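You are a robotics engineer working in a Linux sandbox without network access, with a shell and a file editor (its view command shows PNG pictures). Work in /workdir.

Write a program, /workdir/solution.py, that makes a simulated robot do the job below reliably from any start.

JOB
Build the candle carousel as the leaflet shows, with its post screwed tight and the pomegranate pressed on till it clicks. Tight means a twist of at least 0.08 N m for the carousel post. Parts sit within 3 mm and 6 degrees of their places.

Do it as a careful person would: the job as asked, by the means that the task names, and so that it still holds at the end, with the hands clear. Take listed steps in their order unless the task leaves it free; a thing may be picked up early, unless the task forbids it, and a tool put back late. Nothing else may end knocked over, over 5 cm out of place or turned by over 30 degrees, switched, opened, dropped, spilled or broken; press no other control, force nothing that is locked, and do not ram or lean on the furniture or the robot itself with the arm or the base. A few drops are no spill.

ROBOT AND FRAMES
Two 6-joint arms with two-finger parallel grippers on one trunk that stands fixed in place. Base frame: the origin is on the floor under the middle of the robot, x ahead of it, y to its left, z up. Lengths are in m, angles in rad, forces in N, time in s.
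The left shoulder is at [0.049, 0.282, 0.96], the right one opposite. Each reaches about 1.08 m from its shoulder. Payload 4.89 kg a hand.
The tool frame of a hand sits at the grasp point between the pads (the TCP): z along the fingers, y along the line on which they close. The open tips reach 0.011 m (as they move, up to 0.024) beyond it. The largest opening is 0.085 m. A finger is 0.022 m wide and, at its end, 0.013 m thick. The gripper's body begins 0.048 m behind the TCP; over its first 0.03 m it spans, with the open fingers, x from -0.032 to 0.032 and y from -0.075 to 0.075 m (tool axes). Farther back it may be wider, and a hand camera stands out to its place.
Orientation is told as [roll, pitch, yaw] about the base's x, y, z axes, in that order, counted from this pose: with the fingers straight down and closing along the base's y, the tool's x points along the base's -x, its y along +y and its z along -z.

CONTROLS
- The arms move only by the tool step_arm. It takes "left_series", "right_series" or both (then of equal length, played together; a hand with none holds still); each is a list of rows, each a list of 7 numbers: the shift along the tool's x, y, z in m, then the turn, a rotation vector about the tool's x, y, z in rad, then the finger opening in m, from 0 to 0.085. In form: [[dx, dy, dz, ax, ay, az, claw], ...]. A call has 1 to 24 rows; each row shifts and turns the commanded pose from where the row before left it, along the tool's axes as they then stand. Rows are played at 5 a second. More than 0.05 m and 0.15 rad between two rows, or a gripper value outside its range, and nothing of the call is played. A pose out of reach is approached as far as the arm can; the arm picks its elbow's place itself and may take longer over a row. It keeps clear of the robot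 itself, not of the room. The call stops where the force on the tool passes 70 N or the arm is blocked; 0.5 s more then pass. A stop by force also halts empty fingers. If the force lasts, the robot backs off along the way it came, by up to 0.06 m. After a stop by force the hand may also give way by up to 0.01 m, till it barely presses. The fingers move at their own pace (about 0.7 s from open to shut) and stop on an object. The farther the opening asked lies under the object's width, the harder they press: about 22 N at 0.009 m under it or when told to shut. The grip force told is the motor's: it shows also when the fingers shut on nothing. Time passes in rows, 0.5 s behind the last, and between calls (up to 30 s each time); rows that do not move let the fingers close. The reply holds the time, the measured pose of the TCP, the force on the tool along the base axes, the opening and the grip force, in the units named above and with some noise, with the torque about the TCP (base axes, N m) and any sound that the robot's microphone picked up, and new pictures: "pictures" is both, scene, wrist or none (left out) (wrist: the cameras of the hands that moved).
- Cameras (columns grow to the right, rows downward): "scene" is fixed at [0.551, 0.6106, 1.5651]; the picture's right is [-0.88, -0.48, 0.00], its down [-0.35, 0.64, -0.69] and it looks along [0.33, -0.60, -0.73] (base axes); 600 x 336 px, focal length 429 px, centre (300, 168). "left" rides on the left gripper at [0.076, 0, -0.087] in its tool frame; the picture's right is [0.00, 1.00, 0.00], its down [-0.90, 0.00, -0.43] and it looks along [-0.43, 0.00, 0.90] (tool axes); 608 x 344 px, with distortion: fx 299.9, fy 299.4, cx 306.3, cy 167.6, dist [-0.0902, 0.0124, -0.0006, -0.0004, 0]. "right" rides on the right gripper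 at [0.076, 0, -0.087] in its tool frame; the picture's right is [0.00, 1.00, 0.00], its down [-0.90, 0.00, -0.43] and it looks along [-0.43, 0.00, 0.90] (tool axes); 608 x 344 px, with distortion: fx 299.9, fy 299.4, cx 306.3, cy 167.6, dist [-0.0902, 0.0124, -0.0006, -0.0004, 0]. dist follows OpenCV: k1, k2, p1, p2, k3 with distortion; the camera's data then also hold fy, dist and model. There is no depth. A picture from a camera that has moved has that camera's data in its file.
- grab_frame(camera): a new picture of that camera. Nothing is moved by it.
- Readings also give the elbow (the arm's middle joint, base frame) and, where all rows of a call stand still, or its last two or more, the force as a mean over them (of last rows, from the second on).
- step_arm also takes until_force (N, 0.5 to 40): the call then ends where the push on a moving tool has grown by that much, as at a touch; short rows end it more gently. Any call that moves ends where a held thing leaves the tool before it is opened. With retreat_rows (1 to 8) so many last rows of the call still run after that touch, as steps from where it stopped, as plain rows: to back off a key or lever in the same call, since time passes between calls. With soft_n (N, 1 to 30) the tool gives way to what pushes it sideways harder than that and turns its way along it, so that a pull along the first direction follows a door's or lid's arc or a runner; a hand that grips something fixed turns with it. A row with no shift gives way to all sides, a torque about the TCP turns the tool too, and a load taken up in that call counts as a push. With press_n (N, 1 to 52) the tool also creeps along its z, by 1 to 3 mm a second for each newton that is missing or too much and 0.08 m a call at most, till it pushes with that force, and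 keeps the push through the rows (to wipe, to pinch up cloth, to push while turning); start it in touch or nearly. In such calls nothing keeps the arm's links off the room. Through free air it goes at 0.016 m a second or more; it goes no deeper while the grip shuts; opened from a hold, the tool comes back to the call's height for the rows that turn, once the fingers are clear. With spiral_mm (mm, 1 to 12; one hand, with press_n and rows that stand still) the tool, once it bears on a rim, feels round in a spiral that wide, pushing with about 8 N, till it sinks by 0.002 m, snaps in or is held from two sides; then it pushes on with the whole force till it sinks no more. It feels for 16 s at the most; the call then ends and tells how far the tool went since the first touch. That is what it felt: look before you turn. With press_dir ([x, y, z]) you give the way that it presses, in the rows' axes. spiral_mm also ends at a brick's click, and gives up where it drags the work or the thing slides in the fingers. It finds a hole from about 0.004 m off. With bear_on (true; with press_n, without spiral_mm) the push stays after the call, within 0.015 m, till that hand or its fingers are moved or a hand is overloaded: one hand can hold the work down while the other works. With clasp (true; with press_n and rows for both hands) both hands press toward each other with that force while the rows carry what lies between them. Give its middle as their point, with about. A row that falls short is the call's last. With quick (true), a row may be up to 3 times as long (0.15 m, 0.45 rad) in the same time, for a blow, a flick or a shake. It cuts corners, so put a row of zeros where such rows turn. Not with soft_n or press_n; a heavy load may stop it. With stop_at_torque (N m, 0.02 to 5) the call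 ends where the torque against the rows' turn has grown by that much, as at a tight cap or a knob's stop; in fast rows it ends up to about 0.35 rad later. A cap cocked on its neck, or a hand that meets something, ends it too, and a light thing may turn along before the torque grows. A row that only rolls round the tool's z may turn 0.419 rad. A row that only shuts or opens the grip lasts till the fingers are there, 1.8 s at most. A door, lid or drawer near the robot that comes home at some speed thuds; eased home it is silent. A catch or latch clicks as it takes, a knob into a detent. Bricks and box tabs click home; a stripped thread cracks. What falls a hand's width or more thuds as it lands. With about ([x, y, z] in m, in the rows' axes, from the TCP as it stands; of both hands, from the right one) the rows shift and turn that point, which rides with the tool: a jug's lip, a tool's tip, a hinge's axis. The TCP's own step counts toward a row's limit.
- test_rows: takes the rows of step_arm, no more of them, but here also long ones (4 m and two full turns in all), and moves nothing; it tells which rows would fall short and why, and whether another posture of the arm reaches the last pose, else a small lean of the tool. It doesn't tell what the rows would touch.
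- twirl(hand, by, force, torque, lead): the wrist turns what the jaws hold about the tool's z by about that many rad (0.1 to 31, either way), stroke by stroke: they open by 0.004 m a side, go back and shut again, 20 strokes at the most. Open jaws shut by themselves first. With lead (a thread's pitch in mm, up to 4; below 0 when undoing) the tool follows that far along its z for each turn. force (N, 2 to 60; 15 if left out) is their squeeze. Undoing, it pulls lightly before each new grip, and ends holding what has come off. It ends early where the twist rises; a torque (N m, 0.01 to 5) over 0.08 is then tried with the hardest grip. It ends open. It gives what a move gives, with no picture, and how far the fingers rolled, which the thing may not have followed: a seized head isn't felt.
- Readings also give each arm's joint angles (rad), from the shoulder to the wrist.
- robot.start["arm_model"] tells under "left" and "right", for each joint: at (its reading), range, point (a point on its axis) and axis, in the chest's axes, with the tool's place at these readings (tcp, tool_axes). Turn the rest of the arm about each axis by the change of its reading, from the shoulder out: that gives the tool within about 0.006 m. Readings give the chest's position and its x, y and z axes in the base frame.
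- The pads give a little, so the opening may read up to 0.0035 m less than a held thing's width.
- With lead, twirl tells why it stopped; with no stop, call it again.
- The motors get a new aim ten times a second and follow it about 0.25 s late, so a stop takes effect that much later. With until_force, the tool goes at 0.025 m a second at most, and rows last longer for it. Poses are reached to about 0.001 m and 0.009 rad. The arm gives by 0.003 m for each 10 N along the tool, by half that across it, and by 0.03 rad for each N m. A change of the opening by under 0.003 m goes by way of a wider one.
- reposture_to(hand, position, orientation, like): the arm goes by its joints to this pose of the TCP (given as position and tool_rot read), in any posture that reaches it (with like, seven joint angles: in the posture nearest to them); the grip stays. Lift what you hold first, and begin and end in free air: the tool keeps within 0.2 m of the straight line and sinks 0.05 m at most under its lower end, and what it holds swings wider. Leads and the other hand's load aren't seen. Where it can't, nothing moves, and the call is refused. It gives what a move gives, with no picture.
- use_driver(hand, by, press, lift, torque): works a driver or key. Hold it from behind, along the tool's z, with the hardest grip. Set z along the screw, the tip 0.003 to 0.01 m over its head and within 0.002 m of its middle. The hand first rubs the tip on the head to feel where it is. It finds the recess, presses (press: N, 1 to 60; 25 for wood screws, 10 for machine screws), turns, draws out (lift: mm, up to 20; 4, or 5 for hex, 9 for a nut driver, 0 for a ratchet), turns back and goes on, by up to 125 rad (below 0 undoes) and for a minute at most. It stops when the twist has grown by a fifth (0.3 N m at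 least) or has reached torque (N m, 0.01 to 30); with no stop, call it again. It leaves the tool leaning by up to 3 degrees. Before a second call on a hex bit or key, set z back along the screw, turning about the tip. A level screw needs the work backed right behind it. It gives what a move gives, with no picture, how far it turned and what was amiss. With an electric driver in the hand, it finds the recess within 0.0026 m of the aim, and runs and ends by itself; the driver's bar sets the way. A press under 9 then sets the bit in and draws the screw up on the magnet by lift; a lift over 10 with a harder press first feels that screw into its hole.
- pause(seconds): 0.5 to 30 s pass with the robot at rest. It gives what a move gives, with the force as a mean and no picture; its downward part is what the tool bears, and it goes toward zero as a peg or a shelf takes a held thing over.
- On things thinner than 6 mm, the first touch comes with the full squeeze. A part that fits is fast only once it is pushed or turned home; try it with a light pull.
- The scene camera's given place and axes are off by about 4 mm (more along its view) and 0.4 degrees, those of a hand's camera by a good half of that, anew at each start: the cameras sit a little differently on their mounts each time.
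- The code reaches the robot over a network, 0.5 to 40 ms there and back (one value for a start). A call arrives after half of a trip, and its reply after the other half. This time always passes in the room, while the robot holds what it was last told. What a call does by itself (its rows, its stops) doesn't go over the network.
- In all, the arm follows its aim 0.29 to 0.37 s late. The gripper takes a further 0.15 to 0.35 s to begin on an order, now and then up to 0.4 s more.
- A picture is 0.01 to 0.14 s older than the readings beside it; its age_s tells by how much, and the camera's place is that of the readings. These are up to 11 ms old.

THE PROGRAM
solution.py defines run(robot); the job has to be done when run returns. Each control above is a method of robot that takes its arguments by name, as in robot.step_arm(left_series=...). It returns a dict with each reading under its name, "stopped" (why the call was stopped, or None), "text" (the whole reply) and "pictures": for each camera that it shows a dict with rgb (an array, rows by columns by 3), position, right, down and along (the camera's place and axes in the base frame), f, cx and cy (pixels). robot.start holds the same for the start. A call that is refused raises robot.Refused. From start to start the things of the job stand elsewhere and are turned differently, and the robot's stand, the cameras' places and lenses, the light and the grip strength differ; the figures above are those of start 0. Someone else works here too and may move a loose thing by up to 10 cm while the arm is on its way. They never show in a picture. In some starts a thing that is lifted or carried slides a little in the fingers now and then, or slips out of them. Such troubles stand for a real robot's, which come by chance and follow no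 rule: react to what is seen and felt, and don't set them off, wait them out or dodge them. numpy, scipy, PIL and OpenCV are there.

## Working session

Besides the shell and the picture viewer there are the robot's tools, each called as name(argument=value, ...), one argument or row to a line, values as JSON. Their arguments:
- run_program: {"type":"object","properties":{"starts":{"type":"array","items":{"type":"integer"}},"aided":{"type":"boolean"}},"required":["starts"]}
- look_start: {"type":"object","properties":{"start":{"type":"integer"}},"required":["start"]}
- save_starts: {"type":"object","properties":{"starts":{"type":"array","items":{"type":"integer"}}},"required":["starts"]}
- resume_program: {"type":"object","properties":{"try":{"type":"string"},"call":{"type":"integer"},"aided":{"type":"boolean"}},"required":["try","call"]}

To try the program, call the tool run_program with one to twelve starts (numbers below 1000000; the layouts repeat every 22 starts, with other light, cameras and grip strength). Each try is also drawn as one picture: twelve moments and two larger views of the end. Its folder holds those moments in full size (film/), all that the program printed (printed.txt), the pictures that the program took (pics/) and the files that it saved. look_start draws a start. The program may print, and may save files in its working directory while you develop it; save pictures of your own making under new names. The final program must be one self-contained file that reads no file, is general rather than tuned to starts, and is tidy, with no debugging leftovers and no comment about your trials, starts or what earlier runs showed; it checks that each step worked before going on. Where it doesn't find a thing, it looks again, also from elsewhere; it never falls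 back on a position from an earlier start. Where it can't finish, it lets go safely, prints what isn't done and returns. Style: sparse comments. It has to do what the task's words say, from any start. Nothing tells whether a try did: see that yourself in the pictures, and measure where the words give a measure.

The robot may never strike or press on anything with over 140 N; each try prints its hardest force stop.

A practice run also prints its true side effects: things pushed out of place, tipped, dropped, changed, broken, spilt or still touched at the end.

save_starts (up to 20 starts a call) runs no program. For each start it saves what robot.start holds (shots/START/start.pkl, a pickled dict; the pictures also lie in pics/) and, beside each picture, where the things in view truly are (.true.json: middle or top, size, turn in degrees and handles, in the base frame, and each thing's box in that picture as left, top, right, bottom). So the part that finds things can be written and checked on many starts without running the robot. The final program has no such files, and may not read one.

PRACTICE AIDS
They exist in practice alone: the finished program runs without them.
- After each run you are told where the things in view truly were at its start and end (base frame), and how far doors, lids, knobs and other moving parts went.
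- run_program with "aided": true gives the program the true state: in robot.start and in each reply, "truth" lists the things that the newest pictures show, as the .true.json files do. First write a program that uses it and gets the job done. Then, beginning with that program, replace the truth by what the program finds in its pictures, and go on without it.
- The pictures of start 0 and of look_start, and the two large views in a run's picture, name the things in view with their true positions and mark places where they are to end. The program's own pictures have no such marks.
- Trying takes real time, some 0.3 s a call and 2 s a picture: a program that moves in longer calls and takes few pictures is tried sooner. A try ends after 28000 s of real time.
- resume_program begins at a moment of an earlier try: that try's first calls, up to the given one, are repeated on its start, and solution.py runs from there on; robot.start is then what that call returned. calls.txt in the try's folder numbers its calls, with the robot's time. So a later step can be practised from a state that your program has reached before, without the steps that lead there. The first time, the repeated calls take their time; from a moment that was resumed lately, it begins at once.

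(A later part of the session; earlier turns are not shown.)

```bash
cd /workdir; cat src/a_base.py src/b_shape.py src/c_parts.py
```

```text
"""Builds the candle carousel: post, tealights, hub, vanes, pomegranate."""
import copy
import functools
import itertools
from operator import itemgetter

import cv2
import numpy as np
from scipy.linalg import block_diag
from scipy.ndimage import map_coordinates
from scipy.spatial import ConvexHull, cKDTree
from scipy.spatial.transform import Rotation

MM = 1e-3
X, Y, Z = np.eye(3)
HANDS = ("left", "right")


# ---------------------------------------------------------------- poses

def unit(v):
    v = np.asarray(v, float)
    return v / np.maximum(np.linalg.norm(v, axis=-1, keepdims=True), 1e-12)


def dot(a, b):
    return (a * b).sum(-1)


def rot(v):
    return Rotation.from_rotvec(v).as_matrix()


def rotvec(R):
    return Rotation.from_matrix(R).as_rotvec()


def pose(p=(0, 0, 0), R=np.eye(3)):
    p, R = np.asarray(p, float), np.asarray(R, float)
    T = np.zeros(np.broadcast_shapes(p.shape[:-1], R.shape[:-2]) + (4, 4))
    T[..., :3, :3], T[..., :3, 3], T[..., 3, 3] = R, p, 1
    return T


def turn(v):
    return pose(R=rot(v))


def inv(T):
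    Rt = np.swapaxes(T[..., :3, :3], -1, -2)
    return pose(-(Rt @ T[..., :3, 3:])[..., 0], Rt)


def apply(T, points):
    """Points (N, 3) or one point carried by one pose or by a stack of poses."""
    points = np.asarray(points, float)
    if points.ndim == 1:
        return T[..., :3, :3] @ points + T[..., :3, 3]
    return points @ np.swapaxes(T[..., :3, :3], -1, -2) + T[..., None, :3, 3]


def align(a, b):
    """The least rotation that takes direction a to direction b."""
    axis = np.cross(a, b)
    angle = np.arctan2(np.linalg.norm(axis), np.dot(a, b))
    if np.linalg.norm(axis) < 1e-9:
        axis = np.cross(a, X if abs(a[0]) < 0.9 else Y)
    return rot(unit(axis) * angle)


def between(a, b):
    return np.arccos(np.clip(np.sum(unit(a) * unit(b), -1), -1, 1))


def gap(A, B):
    """Distance and angle between two poses."""
    return np.linalg.norm(A[:3, 3] - B[:3, 3]), np.linalg.norm(rotvec(A[:3, :3].T @ B[:3, :3]))


def blend(A, B, t):
    t = np.asarray(t, float)[:, None]
    return pose(A[:3, 3] + t * (B[:3, 3] - A[:3, 3]), A[:3, :3] @ rot(t * rotvec(A[:3, :3].T @ B[:3, :3])))


def circle(count):
    return np.arange(count) * 2 * np.pi / count


# ---------------------------------------------------------------- shapes (given in mm)

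NONE, RED, GREEN, WHITE, WOOD, BRASS, WALNUT, METAL, MIRROR, DARK, MAT, BLACK, OTHER = range(13)


def prism(outline, low, high, axis=2):
    outline = np.asarray(outline, float)
    return np.vstack([np.insert(outline, axis, level, axis=1) for level in (low, high)]) * MM


def box(x0, x1, y0, y1, z0, z1):
    return prism([(x0, y0), (x1, y0), (x1, y1), (x0, y1)], z0, z1)


def lathe(*profile, sides=32):
    a = circle(sides)
    grow = 1 + (np.pi / sides) ** 2 / 3
    return np.vstack([np.c_[grow * r * np.cos(a), grow * r * np.sin(a), np.full(sides, z)]
                      for r, z in profile]) * MM


class Shape:
    """Convex solids, each given as (corners, colour) or as (corners, colour, solid it is a hole in)."""

    def __init__(self, solids):
        self.solids = solids
        self.colour = np.array([s[1] for s in solids])
        self.holes = [(k, s[2]) for k, s in enumerate(solids) if len(s) > 2]
        self.corners = np.vstack([s[0] for s in solids])
        planes, ends, sides, self.first = [], [], [], []
        seen = 0
        for solid in solids:
            hull = ConvexHull(solid[0])
            _, keep, face = np.unique(hull.equations.round(6) + 0.0, axis=0, return_index=True, return_inverse=True)
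            face = face.ravel() + len(planes)
            self.first.append(len(planes))
            planes += list(hull.equations[keep])
            i, k = np.nonzero(face[:, None] < face[hull.neighbors])
            ends.append(np.c_[hull.simplices[i, (k + 1) % 3], hull.simplices[i, (k + 2) % 3]] + seen)
            sides.append(np.c_[face[i], face[hull.neighbors[i, k]]])
            seen += len(solid[0])
        self.planes, self.ends, self.sides = np.array(planes), np.vstack(ends), np.vstack(sides)
        normals = self.planes[self.sides, :3]
        self.sharp = between(normals[:, 0], normals[:, 1]) > 0.6
        self.centre = (self.corners.min(0) + self.corners.max(0)) / 2
        self.half = self.corners.max(0) - self.centre
        self.radius = np.linalg.norm(self.corners - self.centre, axis=1).max()

    def distance(self, points):
        """A lower bound of each point's distance from the shape, negative inside."""
        each = np.maximum.reduceat(points @ self.planes[:, :3].T + self.planes[:, 3], self.first, axis=-1)
        for hole, solid in self.holes:
            each[..., solid] = np.maximum(each[..., solid], -each[..., hole])
            each[..., hole] = np.inf
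        return each.min(-1)

    def clearance(self, T, points, cap):
        """The least distance of the points from the shape at each of a stack of poses, up to `cap`."""
        least = np.full(len(T), cap)
        centres = apply(T, self.centre)
        reach = self.radius + cap
        points = points[((points > centres.min(0) - reach) & (points < centres.max(0) + reach)).all(1)]
        local = apply(inv(T).astype(np.float32), points)
        index, which = np.nonzero((np.abs(local - self.centre) < self.half + cap).all(-1))
        local = local[index, which]
        for (corners, colour, *parent), planes in zip(self.solids, np.split(self.planes, self.first[1:])):
            near = ((local > corners.min(0) - cap) & (local < corners.max(0) + cap)).all(1)
            if near.any() and not parent:
                np.minimum.at(least, index[near], (local[near] @ planes[:, :3].T + planes[:, 3]).max(1))
        return least

    def cloud(self, spacing):
        """Points on the shape, about `spacing` apart, corners and edges first."""
        a, b = self.corners[self.ends.T]
        steps = np.ceil(2 * np.linalg.norm(b - a, axis=1) / spacing).astype(int)
        points = [self.corners] + [np.linspace(p, q, n + 1) for p, q, n in zip(a, b, steps)]
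        for corners, *_ in self.solids:
            for p, q, r in corners[ConvexHull(corners).simplices]:
                steps = int(max(np.linalg.norm(q - p), np.linalg.norm(r - p)) * 2 / spacing) + 2
                points.append(np.linspace(p, np.linspace(q, r, steps), steps).reshape(-1, 3))
        points = np.vstack(points)
        points = points[np.unique(np.floor(points / spacing), axis=0, return_index=True)[1]]
        return points[np.abs(self.distance(points)) < 0.3 * MM]

    def samples(self, count):
        """Points, normals and colours on the visible faces, equally many of each colour."""
        rng, found = np.random.default_rng(0), []
        for corners, colour, *parent in self.solids:
            if parent and colour != DARK:
                continue
            hull = ConvexHull(corners)
            a, b, c = corners[hull.simplices].transpose(1, 0, 2)
            area = np.linalg.norm(np.cross(b - a, c - a), axis=1)
            face = rng.choice(len(area), int(area.sum() / MM ** 2 / 4), p=area / area.sum())
            points = np.einsum("nk,nkj->nj", rng.dirichlet((1, 1, 1), len(face)), corners[hull.simplices[face]])
            normals = hull.equations[face, :3]
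            depth = self.distance(points - 0.003 * MM * normals)
            seen = depth > 0.005 * MM if parent else np.abs(depth + 0.003 * MM) < 0.002 * MM
            found.append(np.c_[points, normals, np.full(len(face), colour)][seen])
        found = rng.permutation(np.vstack(found))
        found = np.vstack([found[found[:, 6] == colour][:count] for colour in set(self.colour)])
        return found[:, :3], found[:, 3:6], found[:, 6].astype(int)

    def cast(self, origin, rays):
        """Distance and colour of what each ray meets first."""
        slope = (rays @ self.planes[:, :3].T).astype(np.float32)
        slope[np.abs(slope) < 1e-9] = 1e-9
        t = -(self.planes[:, :3] @ origin + self.planes[:, 3]).astype(np.float32) / slope
        enter = np.maximum.reduceat(np.where(slope < 0, t, -np.inf), self.first, axis=1)
        leave = np.minimum.reduceat(np.where(slope > 0, t, np.inf), self.first, axis=1)
        colour = np.tile(self.colour, (len(rays), 1))
        for hole, solid in self.holes:
            inside = (enter[:, hole] <= enter[:, solid]) & (enter[:, solid] < leave[:, hole])
            enter[inside, solid] = leave[inside, hole]
            colour[inside, solid] = self.colour[hole]
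            enter[:, hole] = np.inf
        enter[(enter >= leave) | (enter < 0)] = np.inf
        nearest, every = enter.argmin(1), np.arange(len(rays))
        distance = enter[every, nearest]
        return distance, np.where(np.isfinite(distance), colour[every, nearest], NONE)

    def outline(self, origin, spacing):
        """Points along the creases and the silhouette, as corner pairs and fractions."""
        front = (self.planes[:, :3] @ origin + self.planes[:, 3] > 0)[self.sides]
        ends = self.ends[(front[:, 0] != front[:, 1]) | (front[:, 0] & self.sharp)]
        length = np.linalg.norm(self.corners[ends[:, 0]] - self.corners[ends[:, 1]], axis=1)
        total = np.cumsum(length)
        marks = np.arange(spacing / 2, total[-1], spacing)
        edge = np.searchsorted(total, marks)
        return ends[edge], (1 - (total[edge] - marks) / length[edge])[:, None]

# ---------------------------------------------------------------- the robot's hand and the parts

PIXEL = np.array([-0.5, -0.5])
OPEN = 0.085
CAMERA = pose((0.076, 0, -0.087), rot(-0.445 * Y) @ rot(np.pi / 2 * Z))
PAD_BIAS = pose((0, -0.16 * MM, -0.29 * MM), rot(-0.0012 * X))


def fingertip(width):
    """How far the tips reach beyond the TCP."""
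    return np.sqrt(0.0572 ** 2 - (width / 2 - 0.0054) ** 2) - 0.0325


@functools.lru_cache(None)
def gripper(millimetres, corner=0.1):
    h, tip = millimetres / 2, fingertip(millimetres * MM) / MM
    pad = [(-11, tip - 37.5), (11, tip - 37.5)] + [
        (s * (11 - corner + corner * np.cos(a)), tip - corner + corner * np.sin(a)) for a in circle(12)[:4] for s in (1, -1)]
    finger = [(h + 6.5, tip - 37.5), (h + 13, tip - 37.5), (h + 13, tip - 11), (h + 10.5, tip - 7.3), (h + 6.5, tip - 7.3)]
    knuckle = [(h + 1, tip - 38), (h + 12, tip - 37), (h + 33, tip - 46), (h + 33, tip - 57), (h + 1, tip - 52)]
    link = [(h + 1, tip - 46), (h + 15, tip - 46), (22, -78), (5, -78)]
    side = [(prism(pad, h, h + 1.4, 1), BLACK), (prism(pad, h + 1.4, h + 6.5, 1), METAL),
            (prism(finger, -7.3, 7.3, 0), BLACK), (prism(knuckle, -14, 14, 0), OTHER), (prism(link, -20, 20, 0), OTHER),
            (box(-15, 15, 58, 76, -98, -33), OTHER), (box(-15, 15, 30, 70, -98, -72), OTHER)]
    return Shape(side + [(corners * (1, -1, 1), colour) for corners, colour in side] + [
        (lathe((32, -62), (43, -80), (43, -200), sides=10), OTHER), (box(-62, -30, -20, 20, -150, -92), OTHER),
        (apply(CAMERA, box(-17, 17, -17, 17, -34, 2)), OTHER), (box(30, 90, -10, 10, -140, -105), OTHER)])


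def blade(radius, inset):
    a = np.linspace(-1, 1, 9) * np.radians(17.93)
    outline = [(31.33 + inset, s * (10.18 - inset)) for s in (1, -1)] + list(
        zip(radius * np.cos(a), (radius - 3 * inset) * np.sin(a)))
    return apply(BLADE, prism(outline, inset - 0.87, 0.87 - inset))


BLADE = pose((0, 0, 4.6 * MM), rot(np.radians(22.2) * X))
TAB = [(12, 0), (33, 0), (49.7, 4.6), (49.7, 15.5), (45.2, 20), (16.5, 20), (12, 15.5)]
PIP = np.array([(-2.8, 0), (0.2, 1.2), (1.6, 1), (2.3, 0), (1.6, -1), (0.2, -1.2)])
PIPS = [(65.9, 0), (63.2, 0.169), (63.2, -0.169), (47.8, 0.109), (47.8, -0.109)]
VANE = Shape([(prism(TAB, -1.25, 1.25, 1), WOOD), (box(12, 23.9, -1.25, 1.25, -12.8, 0.01), WOOD),
              (blade(78.78, 0), RED), (blade(83.55, 0.01), WHITE), (blade(90, 0.02), GREEN)]
             + [(apply(BLADE @ turn(a * Z), prism(PIP + (r, 0), 0.8, 0.9)), DARK) for r, a in PIPS])
HUB = Shape([(lathe((27.75, 0), (27.75, 18)), WOOD), (lathe((2.75, -0.01), (2.75, 18.01), sides=10), DARK, 0)]
            + [(box(11.6, 24.4, -1.9, 1.9, 4, 18.01) @ rot(a * Z).T, DARK, 0) for a in circle(6)])
POST = Shape([(lathe((7.9, 1), (7.9, 124), sides=20), WALNUT), (lathe((8, 0), (8, 14), sides=20), BRASS),
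              (lathe((8, 122.3), (8, 125), sides=20), BRASS), (lathe((2.4, 124), (2.4, 153), (0.5, 156.4), sides=10), METAL)])
TEALIGHT = Shape([(lathe((19, 0), (18.4, 16)), MIRROR), (lathe((18.3, 15.9), (18.41, 16.02)), RED)])
BALL = np.linspace(-1.35, 1.35, 10)
FINIAL = Shape([(lathe(*zip(13.55 * np.cos(BALL), 33.7 + 12.7 * np.sin(BALL)), sides=20), RED),
                (lathe((6.3, 0), (6.3, 9), (4.5, 23), sides=16), BRASS), (lathe((2.8, 44), (4.4, 52), sides=8), RED)])
RINGS = 51 * MM * np.c_[np.cos(circle(4) + np.pi / 4), np.sin(circle(4) + np.pi / 4), np.zeros(4)]
FOOT = Shape([(lathe((77, -14), (77, -2.2), (75, 0), sides=48), WHITE), (lathe((3, -1), (3, 10.4), sides=10), BRASS)]
             + [(lathe((23, -1), (23, 4), sides=24) + c, BRASS) for c in RINGS]
             + [(lathe((19.8, -2), (19.8, 4.01), sides=24) + c, BRASS, 2 + k) for k, c in enumerate(RINGS)]
             + [(lathe((40, -18), (40, -13), sides=6), WHITE)])
FIXTURES = [(box(-119.6, 39.4, s * 180 - 12.8, s * 180 + 12.8, -1, 18.4), WOOD) for s in (1, -1)] + [
    (box(90.8, 128.9, -19.2, 19.2, -1, 25), WOOD)]
BOARD = Shape([(box(-155.1, 155.1, -350.2, 350.2, -1.7, -0.7), MAT)] + FIXTURES)
LEAFLET = Shape([(prism([(0, 0), (193, 0), (120, 265)], -210, 210, 1), WHITE)])
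```

```bash
cd /workdir; cat src/d_vision.py
```

```text
# ---------------------------------------------------------------- pictures

EDGE_NOISE = 0.5
SWELL = 0.7


def ramp(v, low, high):
    return np.clip((v - low) / (high - low), 0, 1)


def colour_maps(rgb):
    """How well each pixel suits each colour class, from 0 to 1."""
    log = np.log(cv2.GaussianBlur(rgb, (0, 0), 0.6) + 4)
    a, b = log[..., 0] - log[..., 1], log[..., 1] - log[..., 2]
    light = log.max(-1)
    plain = ramp(np.abs(a), 0.2, 0.1) * ramp(np.abs(b), 0.24, 0.14)
    maps = np.ones((OTHER + 1,) + a.shape, np.float32)
    maps[RED] = ramp(a - 1.2 * np.maximum(b, 0), 0.17, 0.42) * ramp(a, 0.22, 0.4)
    maps[GREEN] = ramp(-a, 0.08, 0.25) * ramp(b, -0.02, 0.12)
    maps[WHITE] = ramp(np.abs(a), 0.22, 0.1) * ramp(b, 0.33, 0.2) * ramp(b, -0.06, 0.02) * ramp(light, 4.0, 4.5)
    maps[BRASS] = ramp(b - np.maximum(a, 0.05), 0.13, 0.28) * ramp(a, -0.12, -0.02)
    maps[WOOD] = ramp(a + b, 0.13, 0.27) * ramp(a, 0.0, 0.08) * ramp(b, 0.03, 0.12) * ramp(a - b, 0.3, 0.15)
    maps[WALNUT] = ramp(a, 0.14, 0.26) * ramp(b, 0.03, 0.15) * ramp(a - b, 0.42, 0.25) * ramp(light, 5.05, 4.75)
    maps[METAL] = plain
    maps[MIRROR] = 1 - np.maximum(maps[RED], maps[GREEN])
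    maps[MAT] = ramp(a + b, 0.16, 0.06) * ramp(a + b, -0.35, -0.25) * ramp(np.abs(a), 0.22, 0.14) * ramp(light, 3.9, 4.4)
    around = cv2.morphologyEx(light, cv2.MORPH_CLOSE, np.ones((13, 13), np.uint8))
    maps[DARK] = ramp(around - light, 0.1, 0.35)
    maps[BLACK] = ramp(light, 4.8, 4.3)
    return maps


class View:
    """A picture with its camera; `cover` lists (shape, pose) of what may stand in front."""

    def __init__(self, picture, T, cover=()):
        self.rgb = np.asarray(picture["rgb"], np.float32)
        self.T = T
        self.focal = np.array([picture["f"], picture.get("fy", picture["f"])])
        self.middle = np.array([picture["cx"], picture["cy"]]) + PIXEL
        self.lens = np.array(picture.get("dist", np.zeros(5)), float)
        self.size = np.array(self.rgb.shape[1::-1])
        self.cover = list(cover)
        self.maps = colour_maps(self.rgb)
        self.clear = np.ones(self.rgb.shape[:2], bool)
        if self.cover:
            pixels = np.stack(np.meshgrid(*(np.arange(2, n, 4) for n in self.size)), -1)
            hidden = self.covered(self.rays(pixels.reshape(-1, 2)), np.full(pixels.size // 2, np.inf))
            hidden = cv2.dilate(hidden.reshape(pixels.shape[:2]).astype(np.uint8), np.ones((3, 3), np.uint8))
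            self.clear = cv2.resize(hidden, tuple(self.size), interpolation=cv2.INTER_NEAREST) == 0

    @property
    def eye(self):
        return self.T[:3, 3]

    def distort(self, q):
        k1, k2, p1, p2, k3 = self.lens
        x, y = q[..., 0], q[..., 1]
        r = np.minimum(x * x + y * y, 2.5)
        return np.stack([x * k + 2 * p1 * x * y + p2 * (r + 2 * x * x),
                         y * k + p1 * (r + 2 * y * y) + 2 * p2 * x * y], -1)

    def project(self, points):
        q = (points - self.eye) @ self.T[:3, :3]
        return self.distort(np.clip(q[..., :2] / np.maximum(q[..., 2:], 1e-4), -3, 3)) * self.focal + self.middle

    def rays(self, pixels):
        goal = (np.asarray(pixels, float) - self.middle) / self.focal
        q = goal.copy()
        for _ in range(6):
            q += goal - self.distort(q)
        return unit(np.concatenate([q, np.ones(q.shape[:-1] + (1,))], -1)) @ self.T[:3, :3].T

    def onto(self, pixels, height):
        rays = self.rays(pixels)
        return self.eye + rays * (height - self.eye[2]) / np.minimum(rays[..., 2:], -1e-3)

    def inside(self, pixels, margin=0):
        return ((pixels >= margin) & (pixels <= self.size - 1 - margin)).all(-1)

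    def sample(self, pixels):
        flat = pixels.reshape(-1, 2).T[::-1]
        planes = [map_coordinates(self.rgb[..., c], flat, order=1, mode="nearest") for c in range(3)]
        return np.stack(planes, -1).reshape(pixels.shape[:-1] + (3,))

    def cell(self, pixels):
        u, v = np.moveaxis(np.clip(pixels + 0.5, 0, self.size - 1).astype(int), -1, 0)
        return v, u

    def shows(self, pixels):
        return self.inside(pixels) & self.clear[self.cell(pixels)]

    def suits(self, colour, pixels):
        return self.maps[(colour, *self.cell(pixels))]

    def cast(self, shape, T, rays):
        return shape.cast(apply(inv(T), self.eye), rays @ T[:3, :3])

    def covered(self, rays, distance, cover=()):
        hidden = np.zeros(len(rays), bool)
        for shape, T in [*self.cover, *cover]:
            to = apply(T, shape.centre) - self.eye
            near = ~hidden & (np.linalg.norm(np.cross(rays, to), axis=1) < shape.radius)
            if near.any():
                hidden[near] = self.cast(shape, T, rays[near])[0] < distance[near]
        return hidden


def match_edges(view, shape, T, reach, cover=(), swell=0.0, step=4.0):
    """Pairs the visible edges of a shape with the edges found within `reach` pixels of them."""
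    origin = apply(inv(T), view.eye)
    ends, t = shape.outline(origin, step * np.linalg.norm(origin - shape.centre) / view.focal[0])
    a, b = shape.corners[ends[:, 0]], shape.corners[ends[:, 1]]
    points = a + t * (b - a)
    at = view.project(apply(T, points))
    along = view.project(apply(T, points + 1e-4 * unit(b - a))) - at
    distance = np.linalg.norm(points - origin, axis=1)
    keep = view.inside(at, 3) & (np.linalg.norm(along, axis=1) * distance > 2.5e-5 * view.focal[0])
    ends, t, points, at, along, distance = (v[keep] for v in (ends, t, points, at, unit(along), distance))
    if not len(at):
        return None
    normal = along[:, ::-1] * (1, -1)
    probes = view.rays(at[:, None] + normal[:, None] * np.array([-2, -0.15, 0.15, 2])[:, None]).reshape(-1, 3)
    depth, colour = (v.reshape(-1, 4) for v in view.cast(shape, T, probes))
    colour[colour == MIRROR] = NONE
    keep = np.abs(depth[:, 1:3] - distance[:, None]).min(1) < 3 * MM
    keep &= (colour[:, 0] == colour[:, 1]) & (colour[:, 2] == colour[:, 3]) & (colour != OTHER).all(1)
    keep &= (colour[:, 1] != colour[:, 2])
    keep &= ~view.covered(probes, np.repeat(distance, 4), cover).reshape(-1, 4).any(1)
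    if keep.sum() < 3:
        return None
    ends, t, points, at, along, normal, colour = (v[keep] for v in (ends, t, points, at, along, normal, colour))

    outward = 1.0 * (colour[:, 2] == NONE) - (colour[:, 1] == NONE)
    at = at + normal * outward[:, None] * swell
    offsets = np.arange(-reach - 2, reach + 2.1, 0.5)
    line = at[:, None] + normal[:, None] * offsets[:, None]
    profile = sum(view.sample(line + k * along[:, None]) for k in (-1, 0, 1)) / 3
    change = np.linalg.norm(profile[:, 6:-2] - profile[:, 2:-6], axis=-1)
    one, other = colour[:, 1:2], colour[:, 2:3]
    score = change / (change + 12)
    for own, facing, beside in ((one, other, line[:, :-8]), (other, one, line[:, 8:])):
        fits = np.where(own == NONE, 1 - 0.7 * view.suits(facing, beside), view.suits(own, beside))
        score = score * (0.1 + 0.9 * fits)
    peak = (change >= np.roll(change, 1, 1)) & (change >= np.roll(change, -1, 1))
    peak[:, [0, -1]] = False
    offsets = offsets[4:-4]
    best = np.clip((peak * score * np.exp(-0.5 * (offsets / reach) ** 2)).argmax(1), 1, len(offsets) - 2)
    every = np.arange(len(at))
    left, top, right = (change[every, best + k] for k in (-1, 0, 1))
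    shift = offsets[best] + 0.5 * np.clip((right - left) / np.maximum(2 * (2 * top - left - right), 1e-3), -1, 1)
    return dict(view=view, ends=ends, t=t, points=points, normal=normal, found=at + normal * shift[:, None],
                weight=(peak * score)[every, best], outward=outward)


def misfit(match, points):
    return ((match["view"].project(points) - match["found"]) * match["normal"]).sum(-1)


def nudge(T, centre, step):
    """T shifted by step[:3] and turned by step[3:] about `centre`, all in outer axes."""
    R = rot(step[..., 3:])
    return pose(centre + step[..., :3] - R @ centre, R) @ T


def spread(shift, tilt, axes=np.eye(3)):
    """Covariance of a pose from its standard deviations along and about some axes."""
    R = np.kron(np.eye(2), axes)
    return R @ np.diag(np.r_[np.ones(3) * shift, np.ones(3) * tilt] ** 2) @ R.T


def fit(shape, T, views, cover, doubt, reaches=(6, 4, 2.5, 2, 2)):
    """Lays a shape's edges on those in the pictures; gives the pose and the share and number of points found.

    Blur and reflections let a silhouette swell or shrink, so that is fitted too."""
    anchor, prior, swell = T, np.linalg.inv(block_diag(doubt, SWELL ** 2)), 0.0
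    for reach in reaches:
        matches = [m for m in (match_edges(view, shape, T, reach, cover, swell) for view in views) if m]
        if not matches:
            return T, 0.0, 0
        centre = apply(T, shape.centre)
        r, J = [], []
        for m in matches:
            points = apply(T, m["points"])
            error = misfit(m, points)
            slope = np.stack([misfit(m, points + 1e-5 * e) - error for e in (X, Y, Z)], 1) / 1e-5
            r.append(error + swell * m["outward"])
            J.append(np.c_[slope, np.cross(points - centre, slope), m["outward"]])
        r, J, weight = np.concatenate(r), np.vstack(J), np.concatenate([m["weight"] for m in matches])
        off = np.r_[centre - apply(anchor, shape.centre), rotvec(T[:3, :3] @ anchor[:3, :3].T), swell]
        step = np.zeros(7)
        for _ in range(5):
            w = weight / (1 + ((r + J @ step) / (reach / 4)) ** 2) / EDGE_NOISE ** 2
            step = -np.linalg.solve((J.T * w) @ J + prior, (J.T * w) @ r + prior @ off)
        T, swell = nudge(T, centre, step[:6]), swell + step[6]
    likely = 0.5 + 0.5 * MM * views[0].focal[0] / min(np.linalg.norm(view.eye - centre) for view in views)
    found = ramp(weight, 0.08, 0.3) * ramp(np.abs(r + J @ step), 1.2, 0.5) * ramp(abs(swell), 2 * likely, likely)
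    return T, found.sum() / (len(found) + 2), found.sum()
```

```bash
cd /workdir; cat src/e_find.py
```

```text
# ---------------------------------------------------------------- finding things

DESK_GUESS = 0.739
MAT_SIZE = np.array([0.155, 0.35])
MAT_HEIGHT = 0.009
BACK_WALL, SIDE_WALL = 0.4, -0.6
FIXTURE_CLOUD = Shape(FIXTURES).cloud(4 * MM)
LEVEL = spread((0.004, 0.004, 1e-5), (1e-5, 1e-5, 0.1))
RNG = np.random.default_rng(1)
SIGHTS = np.array([rot(2.4 * k * Z) @ (np.sqrt(1 - z * z), 0, z) for k, z in enumerate(np.linspace(-1, 1, 300))])


class Kind:
    """A sort of part, how it tends to lie, and the patch (colour, least and most mm2) or disc that betrays it."""

    def __init__(self, name, shape, count, par, rests, patch=None, disc=None, twins=()):
        self.name, self.shape, self.count, self.par = name, shape, count, par
        self.patch, self.disc, self.twins = patch, disc, twins
        self.rests = Rotation.from_euler("xy", rests, degrees=True).as_matrix()
        self.cloud = shape.cloud(max(3 * MM, shape.radius / 18))
        self.points, normals, self.colours = shape.samples(30)
        self.facing = []
        for eye in shape.centre + 0.3 * SIGHTS:
            rays = self.points - eye
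            seen = shape.cast(eye, unit(rays))[0] > np.linalg.norm(rays, axis=1) - MM
            self.facing.append(seen * np.abs(dot(unit(rays), normals)))
        self.facing = np.array(self.facing)


class Thing:
    """A part at a pose; `held` is its pose in the tool's frame, `seat` the number of its place on `base`."""

    def __init__(self, kind, T, merit=0.0):
        self.kind, self.shape, self.T, self.merit = kind, kind.shape, T, merit
        self.base = self.seat = None
        self.held = None
        self.fast = False
        self.failures = {}

    @property
    def centre(self):
        return apply(self.T, self.shape.centre)


SPINS = turn(circle(180)[:, None] * Z)
FOOTS = Kind("foot", FOOT, 1, 0.38, [(0, 0)], disc=(0.077, 0.018), twins=[SPINS[:45]])
POSTS = Kind("post", POST, 1, 0.48, [(0, 0), (0, 90)], (WALNUT, 500, 3000))
TEALIGHTS = Kind("tealight", TEALIGHT, 4, 0.85, [(0, 0), (0, 90), (0, 180)], (RED, 60, 1500), (0.019, 0.016))
HUBS = Kind("hub", HUB, 1, 0.82, [(0, 0)], disc=(0.028, 0.018),
            twins=[SPINS[:30], pose(2 * HUB.centre, rot(np.pi * X)) @ SPINS[:30]])
VANES = Kind("vane", VANE, 6, 0.77, [(-23, 14), (-23, 14), (-22, 5), (0, 4)], (GREEN, 15, 900),
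             twins=[BLADE @ turn([np.pi * X]) @ inv(BLADE)])
FINIALS = Kind("pomegranate", FINIAL, 1, 0.58, [(0, 0), (0, 77)], (RED, 150, 900))
LEAFLETS = Kind("leaflet", LEAFLET, 1, 1, [(0, 0)])
STEPS = (POSTS, TEALIGHTS, HUBS, VANES, FINIALS)


def offset(kind, A, B):
    """How far a part's ends lie apart between two poses; a round part's turn about its axis doesn't count."""
    ends = kind.shape.corners if kind is VANES else kind.shape.corners * Z
    return np.linalg.norm(apply(A, ends) - apply(B, ends), axis=1).max()


def grid(centre, half, step):
    x, y = (c + np.arange(-h, h, step) for c, h in zip(centre, half))
    return np.stack(np.broadcast_arrays(x[:, None], y, centre[2]), -1)


def peaks(score, count, apart):
    top = score >= cv2.dilate(score, np.ones((apart, apart), np.uint8))
    where = np.argwhere(top)
    return where[np.argsort(-score[top])[:count]]


def blobs(view, height, colour, least, most):
    """Rays to the middles of the patches of one colour and size, the largest first."""
    mask = ((view.maps[colour] > 0.5) & view.clear).astype(np.uint8)
    _, _, stats, middles = cv2.connectedComponentsWithStats(mask)
    scale = np.linalg.norm(view.onto(middles, height) - view.eye, axis=1) / view.focal[0] / MM
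    area = stats[:, 4] * scale ** 2 * (view.rays(middles) @ view.T[:3, 2]) ** 3
    return [(min(area[k] / most, 0.5) / scale[k], view.rays(middles[k]))
            for k in range(1, len(area)) if least < area[k] < most and stats[k, 4] > 10]


def discs(view, radius, places, step):
    """Rays to the most nearly round outlines of one radius in a level plane."""
    pixels = view.project(places)
    seen = cv2.erode(view.shows(pixels).astype(np.uint8), np.ones((5, 5), np.uint8))
    flat = np.log(view.sample(pixels) + 10)
    slope = np.gradient(flat, axis=0) + 1j * np.gradient(flat, axis=1)
    edge = (slope ** 2).sum(-1)
    edge = edge / (np.abs(edge) + 0.003) * seen
    span = np.arange(-int(radius / step) - 3, int(radius / step) + 4)
    offset = span[:, None] + 1j * span
    ring = np.exp(-0.5 * (np.abs(offset) - radius / step) ** 2)
    ring = ring / ring.sum() * np.exp(2j * np.angle(offset))
    score = cv2.filter2D(edge.real, -1, ring.real) + cv2.filter2D(edge.imag, -1, ring.imag)
    return [(score[i, j], unit(places[i, j] - view.eye)) for i, j in peaks(score, 8, 9) if score[i, j] > 0.25]


def colour_score(kind, T, views, greed=0.0):
    """How well the pictures show a part's colours at each of a stack of poses; `greed` rewards covering more."""
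    points, vivid, dark = apply(T, kind.points), np.isin(kind.colours, (RED, GREEN)), kind.colours == DARK
    worth = 2 * (vivid / max(vivid.sum(), 1) + dark / max(dark.sum(), 1)) / len(views)
    total, weight, gain = 0, 2, 0
    for view in views:
        pixels = view.project(points)
        facing = kind.facing[((apply(inv(T), view.eye) - kind.shape.centre) @ SIGHTS.T).argmax(1)] * view.shows(pixels)
        suits, counts = view.suits(kind.colours, pixels), np.minimum(2 * facing, 1) * ~dark
        total, weight = total + dot(counts, suits), weight + counts.sum(1)
        gain = gain + (facing * (suits - 0.5 + 0.3 * dark)) @ worth
    return total / weight + greed * gain


def climb(kind, T, views, doubt):
    """Betters the best of a stack of poses by random steps of about the size of `doubt`."""
    start, score = apply(T, kind.shape.centre), colour_score(kind, T, views, 1)
    for keep, size in zip((40, 30, 20, 15, 10, 8, 6, 5, 4, 3), np.geomspace(1, 0.2, 10)):
        best = np.resize(np.argsort(-score)[:keep], 300)
        T, start = T[best], start[best]
        noise = RNG.normal(0, size, (300, 6)) @ np.linalg.cholesky(doubt).T
        noise[:min(keep, len(score))] = 0
        centre = apply(T, kind.shape.centre)
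        T = pose(centre + noise[:, :3], rot(noise[:, 3:])) @ pose(-centre) @ T
        strayed = np.linalg.norm(centre + noise[:, :3] - start, axis=1)
        score = colour_score(kind, T, views, 1) - 0.03 * (strayed / 0.01) ** 2
    return T[score.argmax()]


class World:
    def __init__(self):
        self.board = None
        self.things = []
        self.hints = []
        self.unknown_height = 0.17

    def all(self, kind):
        return [thing for thing in self.things if thing.kind is kind]

    def cover(self, *without):
        return [(BOARD, self.board)] + [(t.shape, t.T) for t in self.things if t not in without]

    def floor(self, points):
        on_mat = (np.abs(apply(inv(self.board), points)[..., :2]) < MAT_SIZE + 2 * MM).all(-1)
        height = self.board[2, 3] - MAT_HEIGHT * ~on_mat
        for foot in self.all(FOOTS):
            height = np.where(np.linalg.norm(points[..., :2] - foot.T[:2, 3], axis=-1) < 0.077, foot.T[2, 3], height)
        return height

    def on_desk(self, points):
        x, y, _ = np.moveaxis(apply(inv(self.board), points), -1, 0)
        return (x > -0.21) & (x < 0.41) & (y > -0.62) & (y < 0.45)

    def find_board(self, views):
        step = 0.006
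        places = grid((0.8, 0, DESK_GUESS), (0.6, 0.8), step)
        total, count = 0, 1e-3
        for view in views:
            pixels = view.project(places)
            total = total + view.shows(pixels) * (view.suits(MAT, pixels) - view.suits(WOOD, pixels))
            count = count + view.shows(pixels)
        plan, best = total / count, (0, None)
        for yaw in np.radians(np.arange(-88, 90, 2)):
            local = grid((0, 0, 0.002), (0.42, 0.42), step) @ rot(yaw * Z)
            outside = (np.abs(local[..., :2]) - MAT_SIZE).max(-1)
            mask = np.where(outside < 0, 0.3 + 0.7 * (outside > -0.03), -1.0 * (outside < 0.03))
            racks = (np.abs(np.abs(local[..., 1]) - 0.182) < 0.011) & (np.abs(local[..., 0] + 0.04) < 0.08)
            mask[racks] = -2
            score = cv2.filter2D(plan, -1, mask / np.abs(mask).sum(), borderType=cv2.BORDER_CONSTANT)
            if score.max() > best[0]:
                best = score.max(), pose(places.reshape(-1, 3)[score.argmax()], rot(yaw * Z))
        if best[0] < 0.2:
            return False
        T, share, _ = fit(BOARD, best[1], views, (), spread(0.02, (1e-4, 1e-4, 0.05)), (12, 8, 5, 3, 2))
        if share > 0.3:
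            self.board = T
        return share > 0.3

    def find_leaflet(self, views):
        face = np.array([(0.45 * h, y, h) for h in (0.008, 0.03, 0.06) for y in np.linspace(-0.2, 0.2, 21)])
        beside = np.array([(-0.01, y, 0) for y in np.linspace(-0.22, 0.22, 21)]
                          + [(x, s * y, 0) for x in (0, 0.01, 0.02) for y in (0.22, 0.23, 0.24) for s in (1, -1)])
        T = self.board @ pose(grid((0.2, 0, -MAT_HEIGHT), (0.06, 0.25), 0.005).reshape(-1, 3))
        score = 0
        for view in views:
            for points, sign in ((face, -1), (beside, 1)):
                pixels = view.project(apply(T, points))
                score = score + (sign * view.shows(pixels) * (view.suits(WOOD, pixels) - 0.5)).sum(1)
        T, share, _ = fit(LEAFLET, T[score.argmax()], views, (), spread((0.01, 0.01, 1e-4), (1e-4, 1e-4, 0.04)))
        self.things = [t for t in self.things if t.kind is not LEAFLETS] + [Thing(LEAFLETS, T)]
        return share > 0.2

    def explained(self, view, ray):
        """Whether a ray meets a thing that is known already."""
        fan = unit(ray + 0.012 * np.array([X, -X, Y, -Y, 0 * X]))
        return view.covered(fan, np.full(5, np.inf), self.cover()[1:]).sum() > 1

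    def guess(self, kind, view, ray, by_patch, views, odd):
        """The pose, usual or `odd`, in which a part on this ray would show its colours best."""
        count, level = 800 if odd else 400, kind is FOOTS
        R = rot(RNG.uniform(0, 7, (count, 1)) * Z) @ rot(RNG.normal(0, 0.06 * (not level), (count, 3)))
        R = R @ kind.rests[RNG.integers(len(kind.rests), size=count)]
        if odd and not level:
            R = Rotation.random(count, RNG).as_matrix()
        if by_patch:
            mark = R @ kind.points[kind.colours == kind.patch[0]].mean(0)
        else:
            mark = R @ kind.shape.centre + R[:, :, 2] * R[:, 2:, 2] * kind.disc[1] / 2
        ground = self.floor(view.eye + ray * (self.board[2, 3] + 0.01 - view.eye[2]) / ray[2])
        lowest = (R[:, 2] @ kind.shape.corners[::3].T).min(1)
        height = ground + mark[:, 2] - lowest + RNG.choice((0, 0, 0, 0.005, 0.012), count) * (not level)
        T = pose(view.eye + ray * ((height - view.eye[2]) / ray[2])[:, None] - mark, R)
        return climb(kind, T, views, LEVEL if level else spread(0.003, 0.15) * (1 if by_patch else 0.2))

    def rested(self, kind, T):
        """The nearest pose in which a round part lies still on the mat or the desk."""
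        rests = kind.rests[:, :, 2] @ rot(-np.arctan2(T[1, 2], T[0, 2]) * Z)
        R = align(T[:3, 2], rests[(rests @ T[:3, 2]).argmax()]) @ T[:3, :3]
        centre = apply(T, kind.shape.centre)
        centre[2] = self.floor(centre) - ((kind.shape.corners - kind.shape.centre) @ R[2]).min()
        return pose(centre - R @ kind.shape.centre, R)

    def test(self, kind, T, views, without=()):
        """Fits a part near a pose; its merit tells how well the pictures bear it out."""
        def attempt(T, doubt, reaches, favour=1.0):
            T, share, count = fit(kind.shape, T, views, self.cover(*without), doubt, reaches)
            return favour * share * count * colour_score(kind, T[None], views, 1)[0], T, share, count

        first, doubt = T, LEVEL if kind is FOOTS else spread(0.005, 0.15)
        tried = [attempt(T, doubt, (6, 5, 4, 3, 2, 2))]
        for twins in kind.twins:
            T = tried[0][1] @ twins
            tried.append(attempt(T[colour_score(kind, T, views, 1).argmax()], doubt, (3, 2, 2)))
        if kind not in (FOOTS, VANES):
            for start in (first, max(tried, key=itemgetter(0))[1]):
                tried.append(attempt(self.rested(kind, start), LEVEL, (6, 4, 3, 2), 1.4))
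        _, T, share, count = max(tried, key=itemgetter(0))
        lowest = apply(T, kind.shape.corners)[:, 2].min() - self.board[2, 3] + MAT_HEIGHT
        merit = share * colour_score(kind, T[None], views)[0] / kind.par * ramp(count, 8, 20) * (-0.006 < lowest < 0.2)
        return Thing(kind, T, merit)

    def missing(self, kind):
        return kind.count - len(self.all(kind))

    def lacking(self):
        return [kind for kind in (FOOTS, *STEPS) if self.missing(kind)]

    def admit(self, thing):
        if thing.merit > 0.55 and self.missing(thing.kind):
            if all(np.linalg.norm(thing.centre - t.centre) > 0.012 for t in self.things):
                self.things.append(thing)

    def search(self, kinds, views, blanks=False):
        """Adds the missing parts that the pictures show; with `blanks`, also those that hide their colour."""
        seeds, level = [], self.board[2, 3] + 0.012
        for view, kind in itertools.product(views, filter(self.missing, kinds)):
            if kind.patch:
                seeds += [(*seed, view, kind, True) for seed in blobs(view, level, *kind.patch)]
            if kind.disc and (blanks or not kind.patch):
                places = grid(view.onto(view.size * (0.5, 0.4), level + 0.003), (0.3, 0.42), kind.disc[0] / 14)
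                seeds += [(*seed, view, kind, False) for seed in discs(view, kind.disc[0], places, kind.disc[0] / 14)]
        failed = []
        for _, ray, view, kind, by_patch in sorted(seeds, key=lambda seed: (not seed[4], -seed[0])):
            spot = view.eye + ray * (level - view.eye[2]) / min(ray[2], -1e-3)
            if not self.missing(kind) or not self.on_desk(spot) or self.explained(view, ray):
                continue
            if sum(k is kind and np.linalg.norm(spot - s) < 0.015 for k, s in failed) > 2:
                continue
            seeing = [v for v in views if v.inside(v.project(spot), -20)]
            seeing = sorted(seeing, key=lambda v: np.linalg.norm(v.eye - spot) * (v is not view))[:4]
            rivals = [k for k in (TEALIGHTS, FINIALS) if by_patch and kind.patch[0] == RED] or [kind]
            best = Thing(kind, None)
            for odd in (False, True):
                for rival in rivals if best.merit < 0.85 else ():
                    T = self.guess(rival, view, ray, by_patch, seeing, odd)
                    if colour_score(rival, T[None], seeing)[0] > 0.45:
                        thing = self.test(rival, T, seeing)
                        best = thing if thing.merit > best.merit + 0.1 * odd else best
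            self.admit(best)
            failed.append((kind, spot))
            if by_patch and not self.explained(view, ray):
                self.hints.append(spot)

    def search_all(self, views, blanks=False):
        for kinds in ([FOOTS], [VANES], [TEALIGHTS, FINIALS], [HUBS], [POSTS]):
            self.search(kinds, views, blanks)

    def move(self, thing, T):
        """Notes a new pose; what sits on the thing goes along."""
        change, thing.T = T @ inv(thing.T), T
        for other in self.things:
            if other.base is thing:
                self.move(other, change @ other.T)

    def exposed(self, thing, view):
        """The share of a thing that a picture ought to show."""
        points = apply(thing.T, thing.kind.points)
        rays, distance = unit(points - view.eye), np.linalg.norm(points - view.eye, axis=1)
        return np.mean(view.shows(view.project(points)) & ~view.covered(rays, distance, self.cover(thing)[1:]))

    def refit(self, thing, views):
        """Brings a loose thing's pose up to date, or forgets the thing if it isn't there."""
        found = self.test(thing.kind, thing.T, views, [thing])
        if found.merit > 0.55:
            thing.T = found.T
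        else:
            self.things.remove(thing)
        return found.merit > 0.55

    def update(self, view, wanted):
        """Checks the wanted thing and its neighbours against a picture; tells whether all are as they were."""
        same = True
        for thing in [t for t in self.things if t.kind in STEPS and t.base is None and t.held is None]:
            before = thing.T
            if thing is wanted or (np.linalg.norm(thing.centre - view.eye) < 0.3 and self.exposed(thing, view) > 0.8
                                   and colour_score(thing.kind, thing.T[None], [view])[0] < 0.6):
                same &= self.refit(thing, [view]) and offset(thing.kind, before, thing.T) < 0.004
        self.search_all([view])
        return same
```

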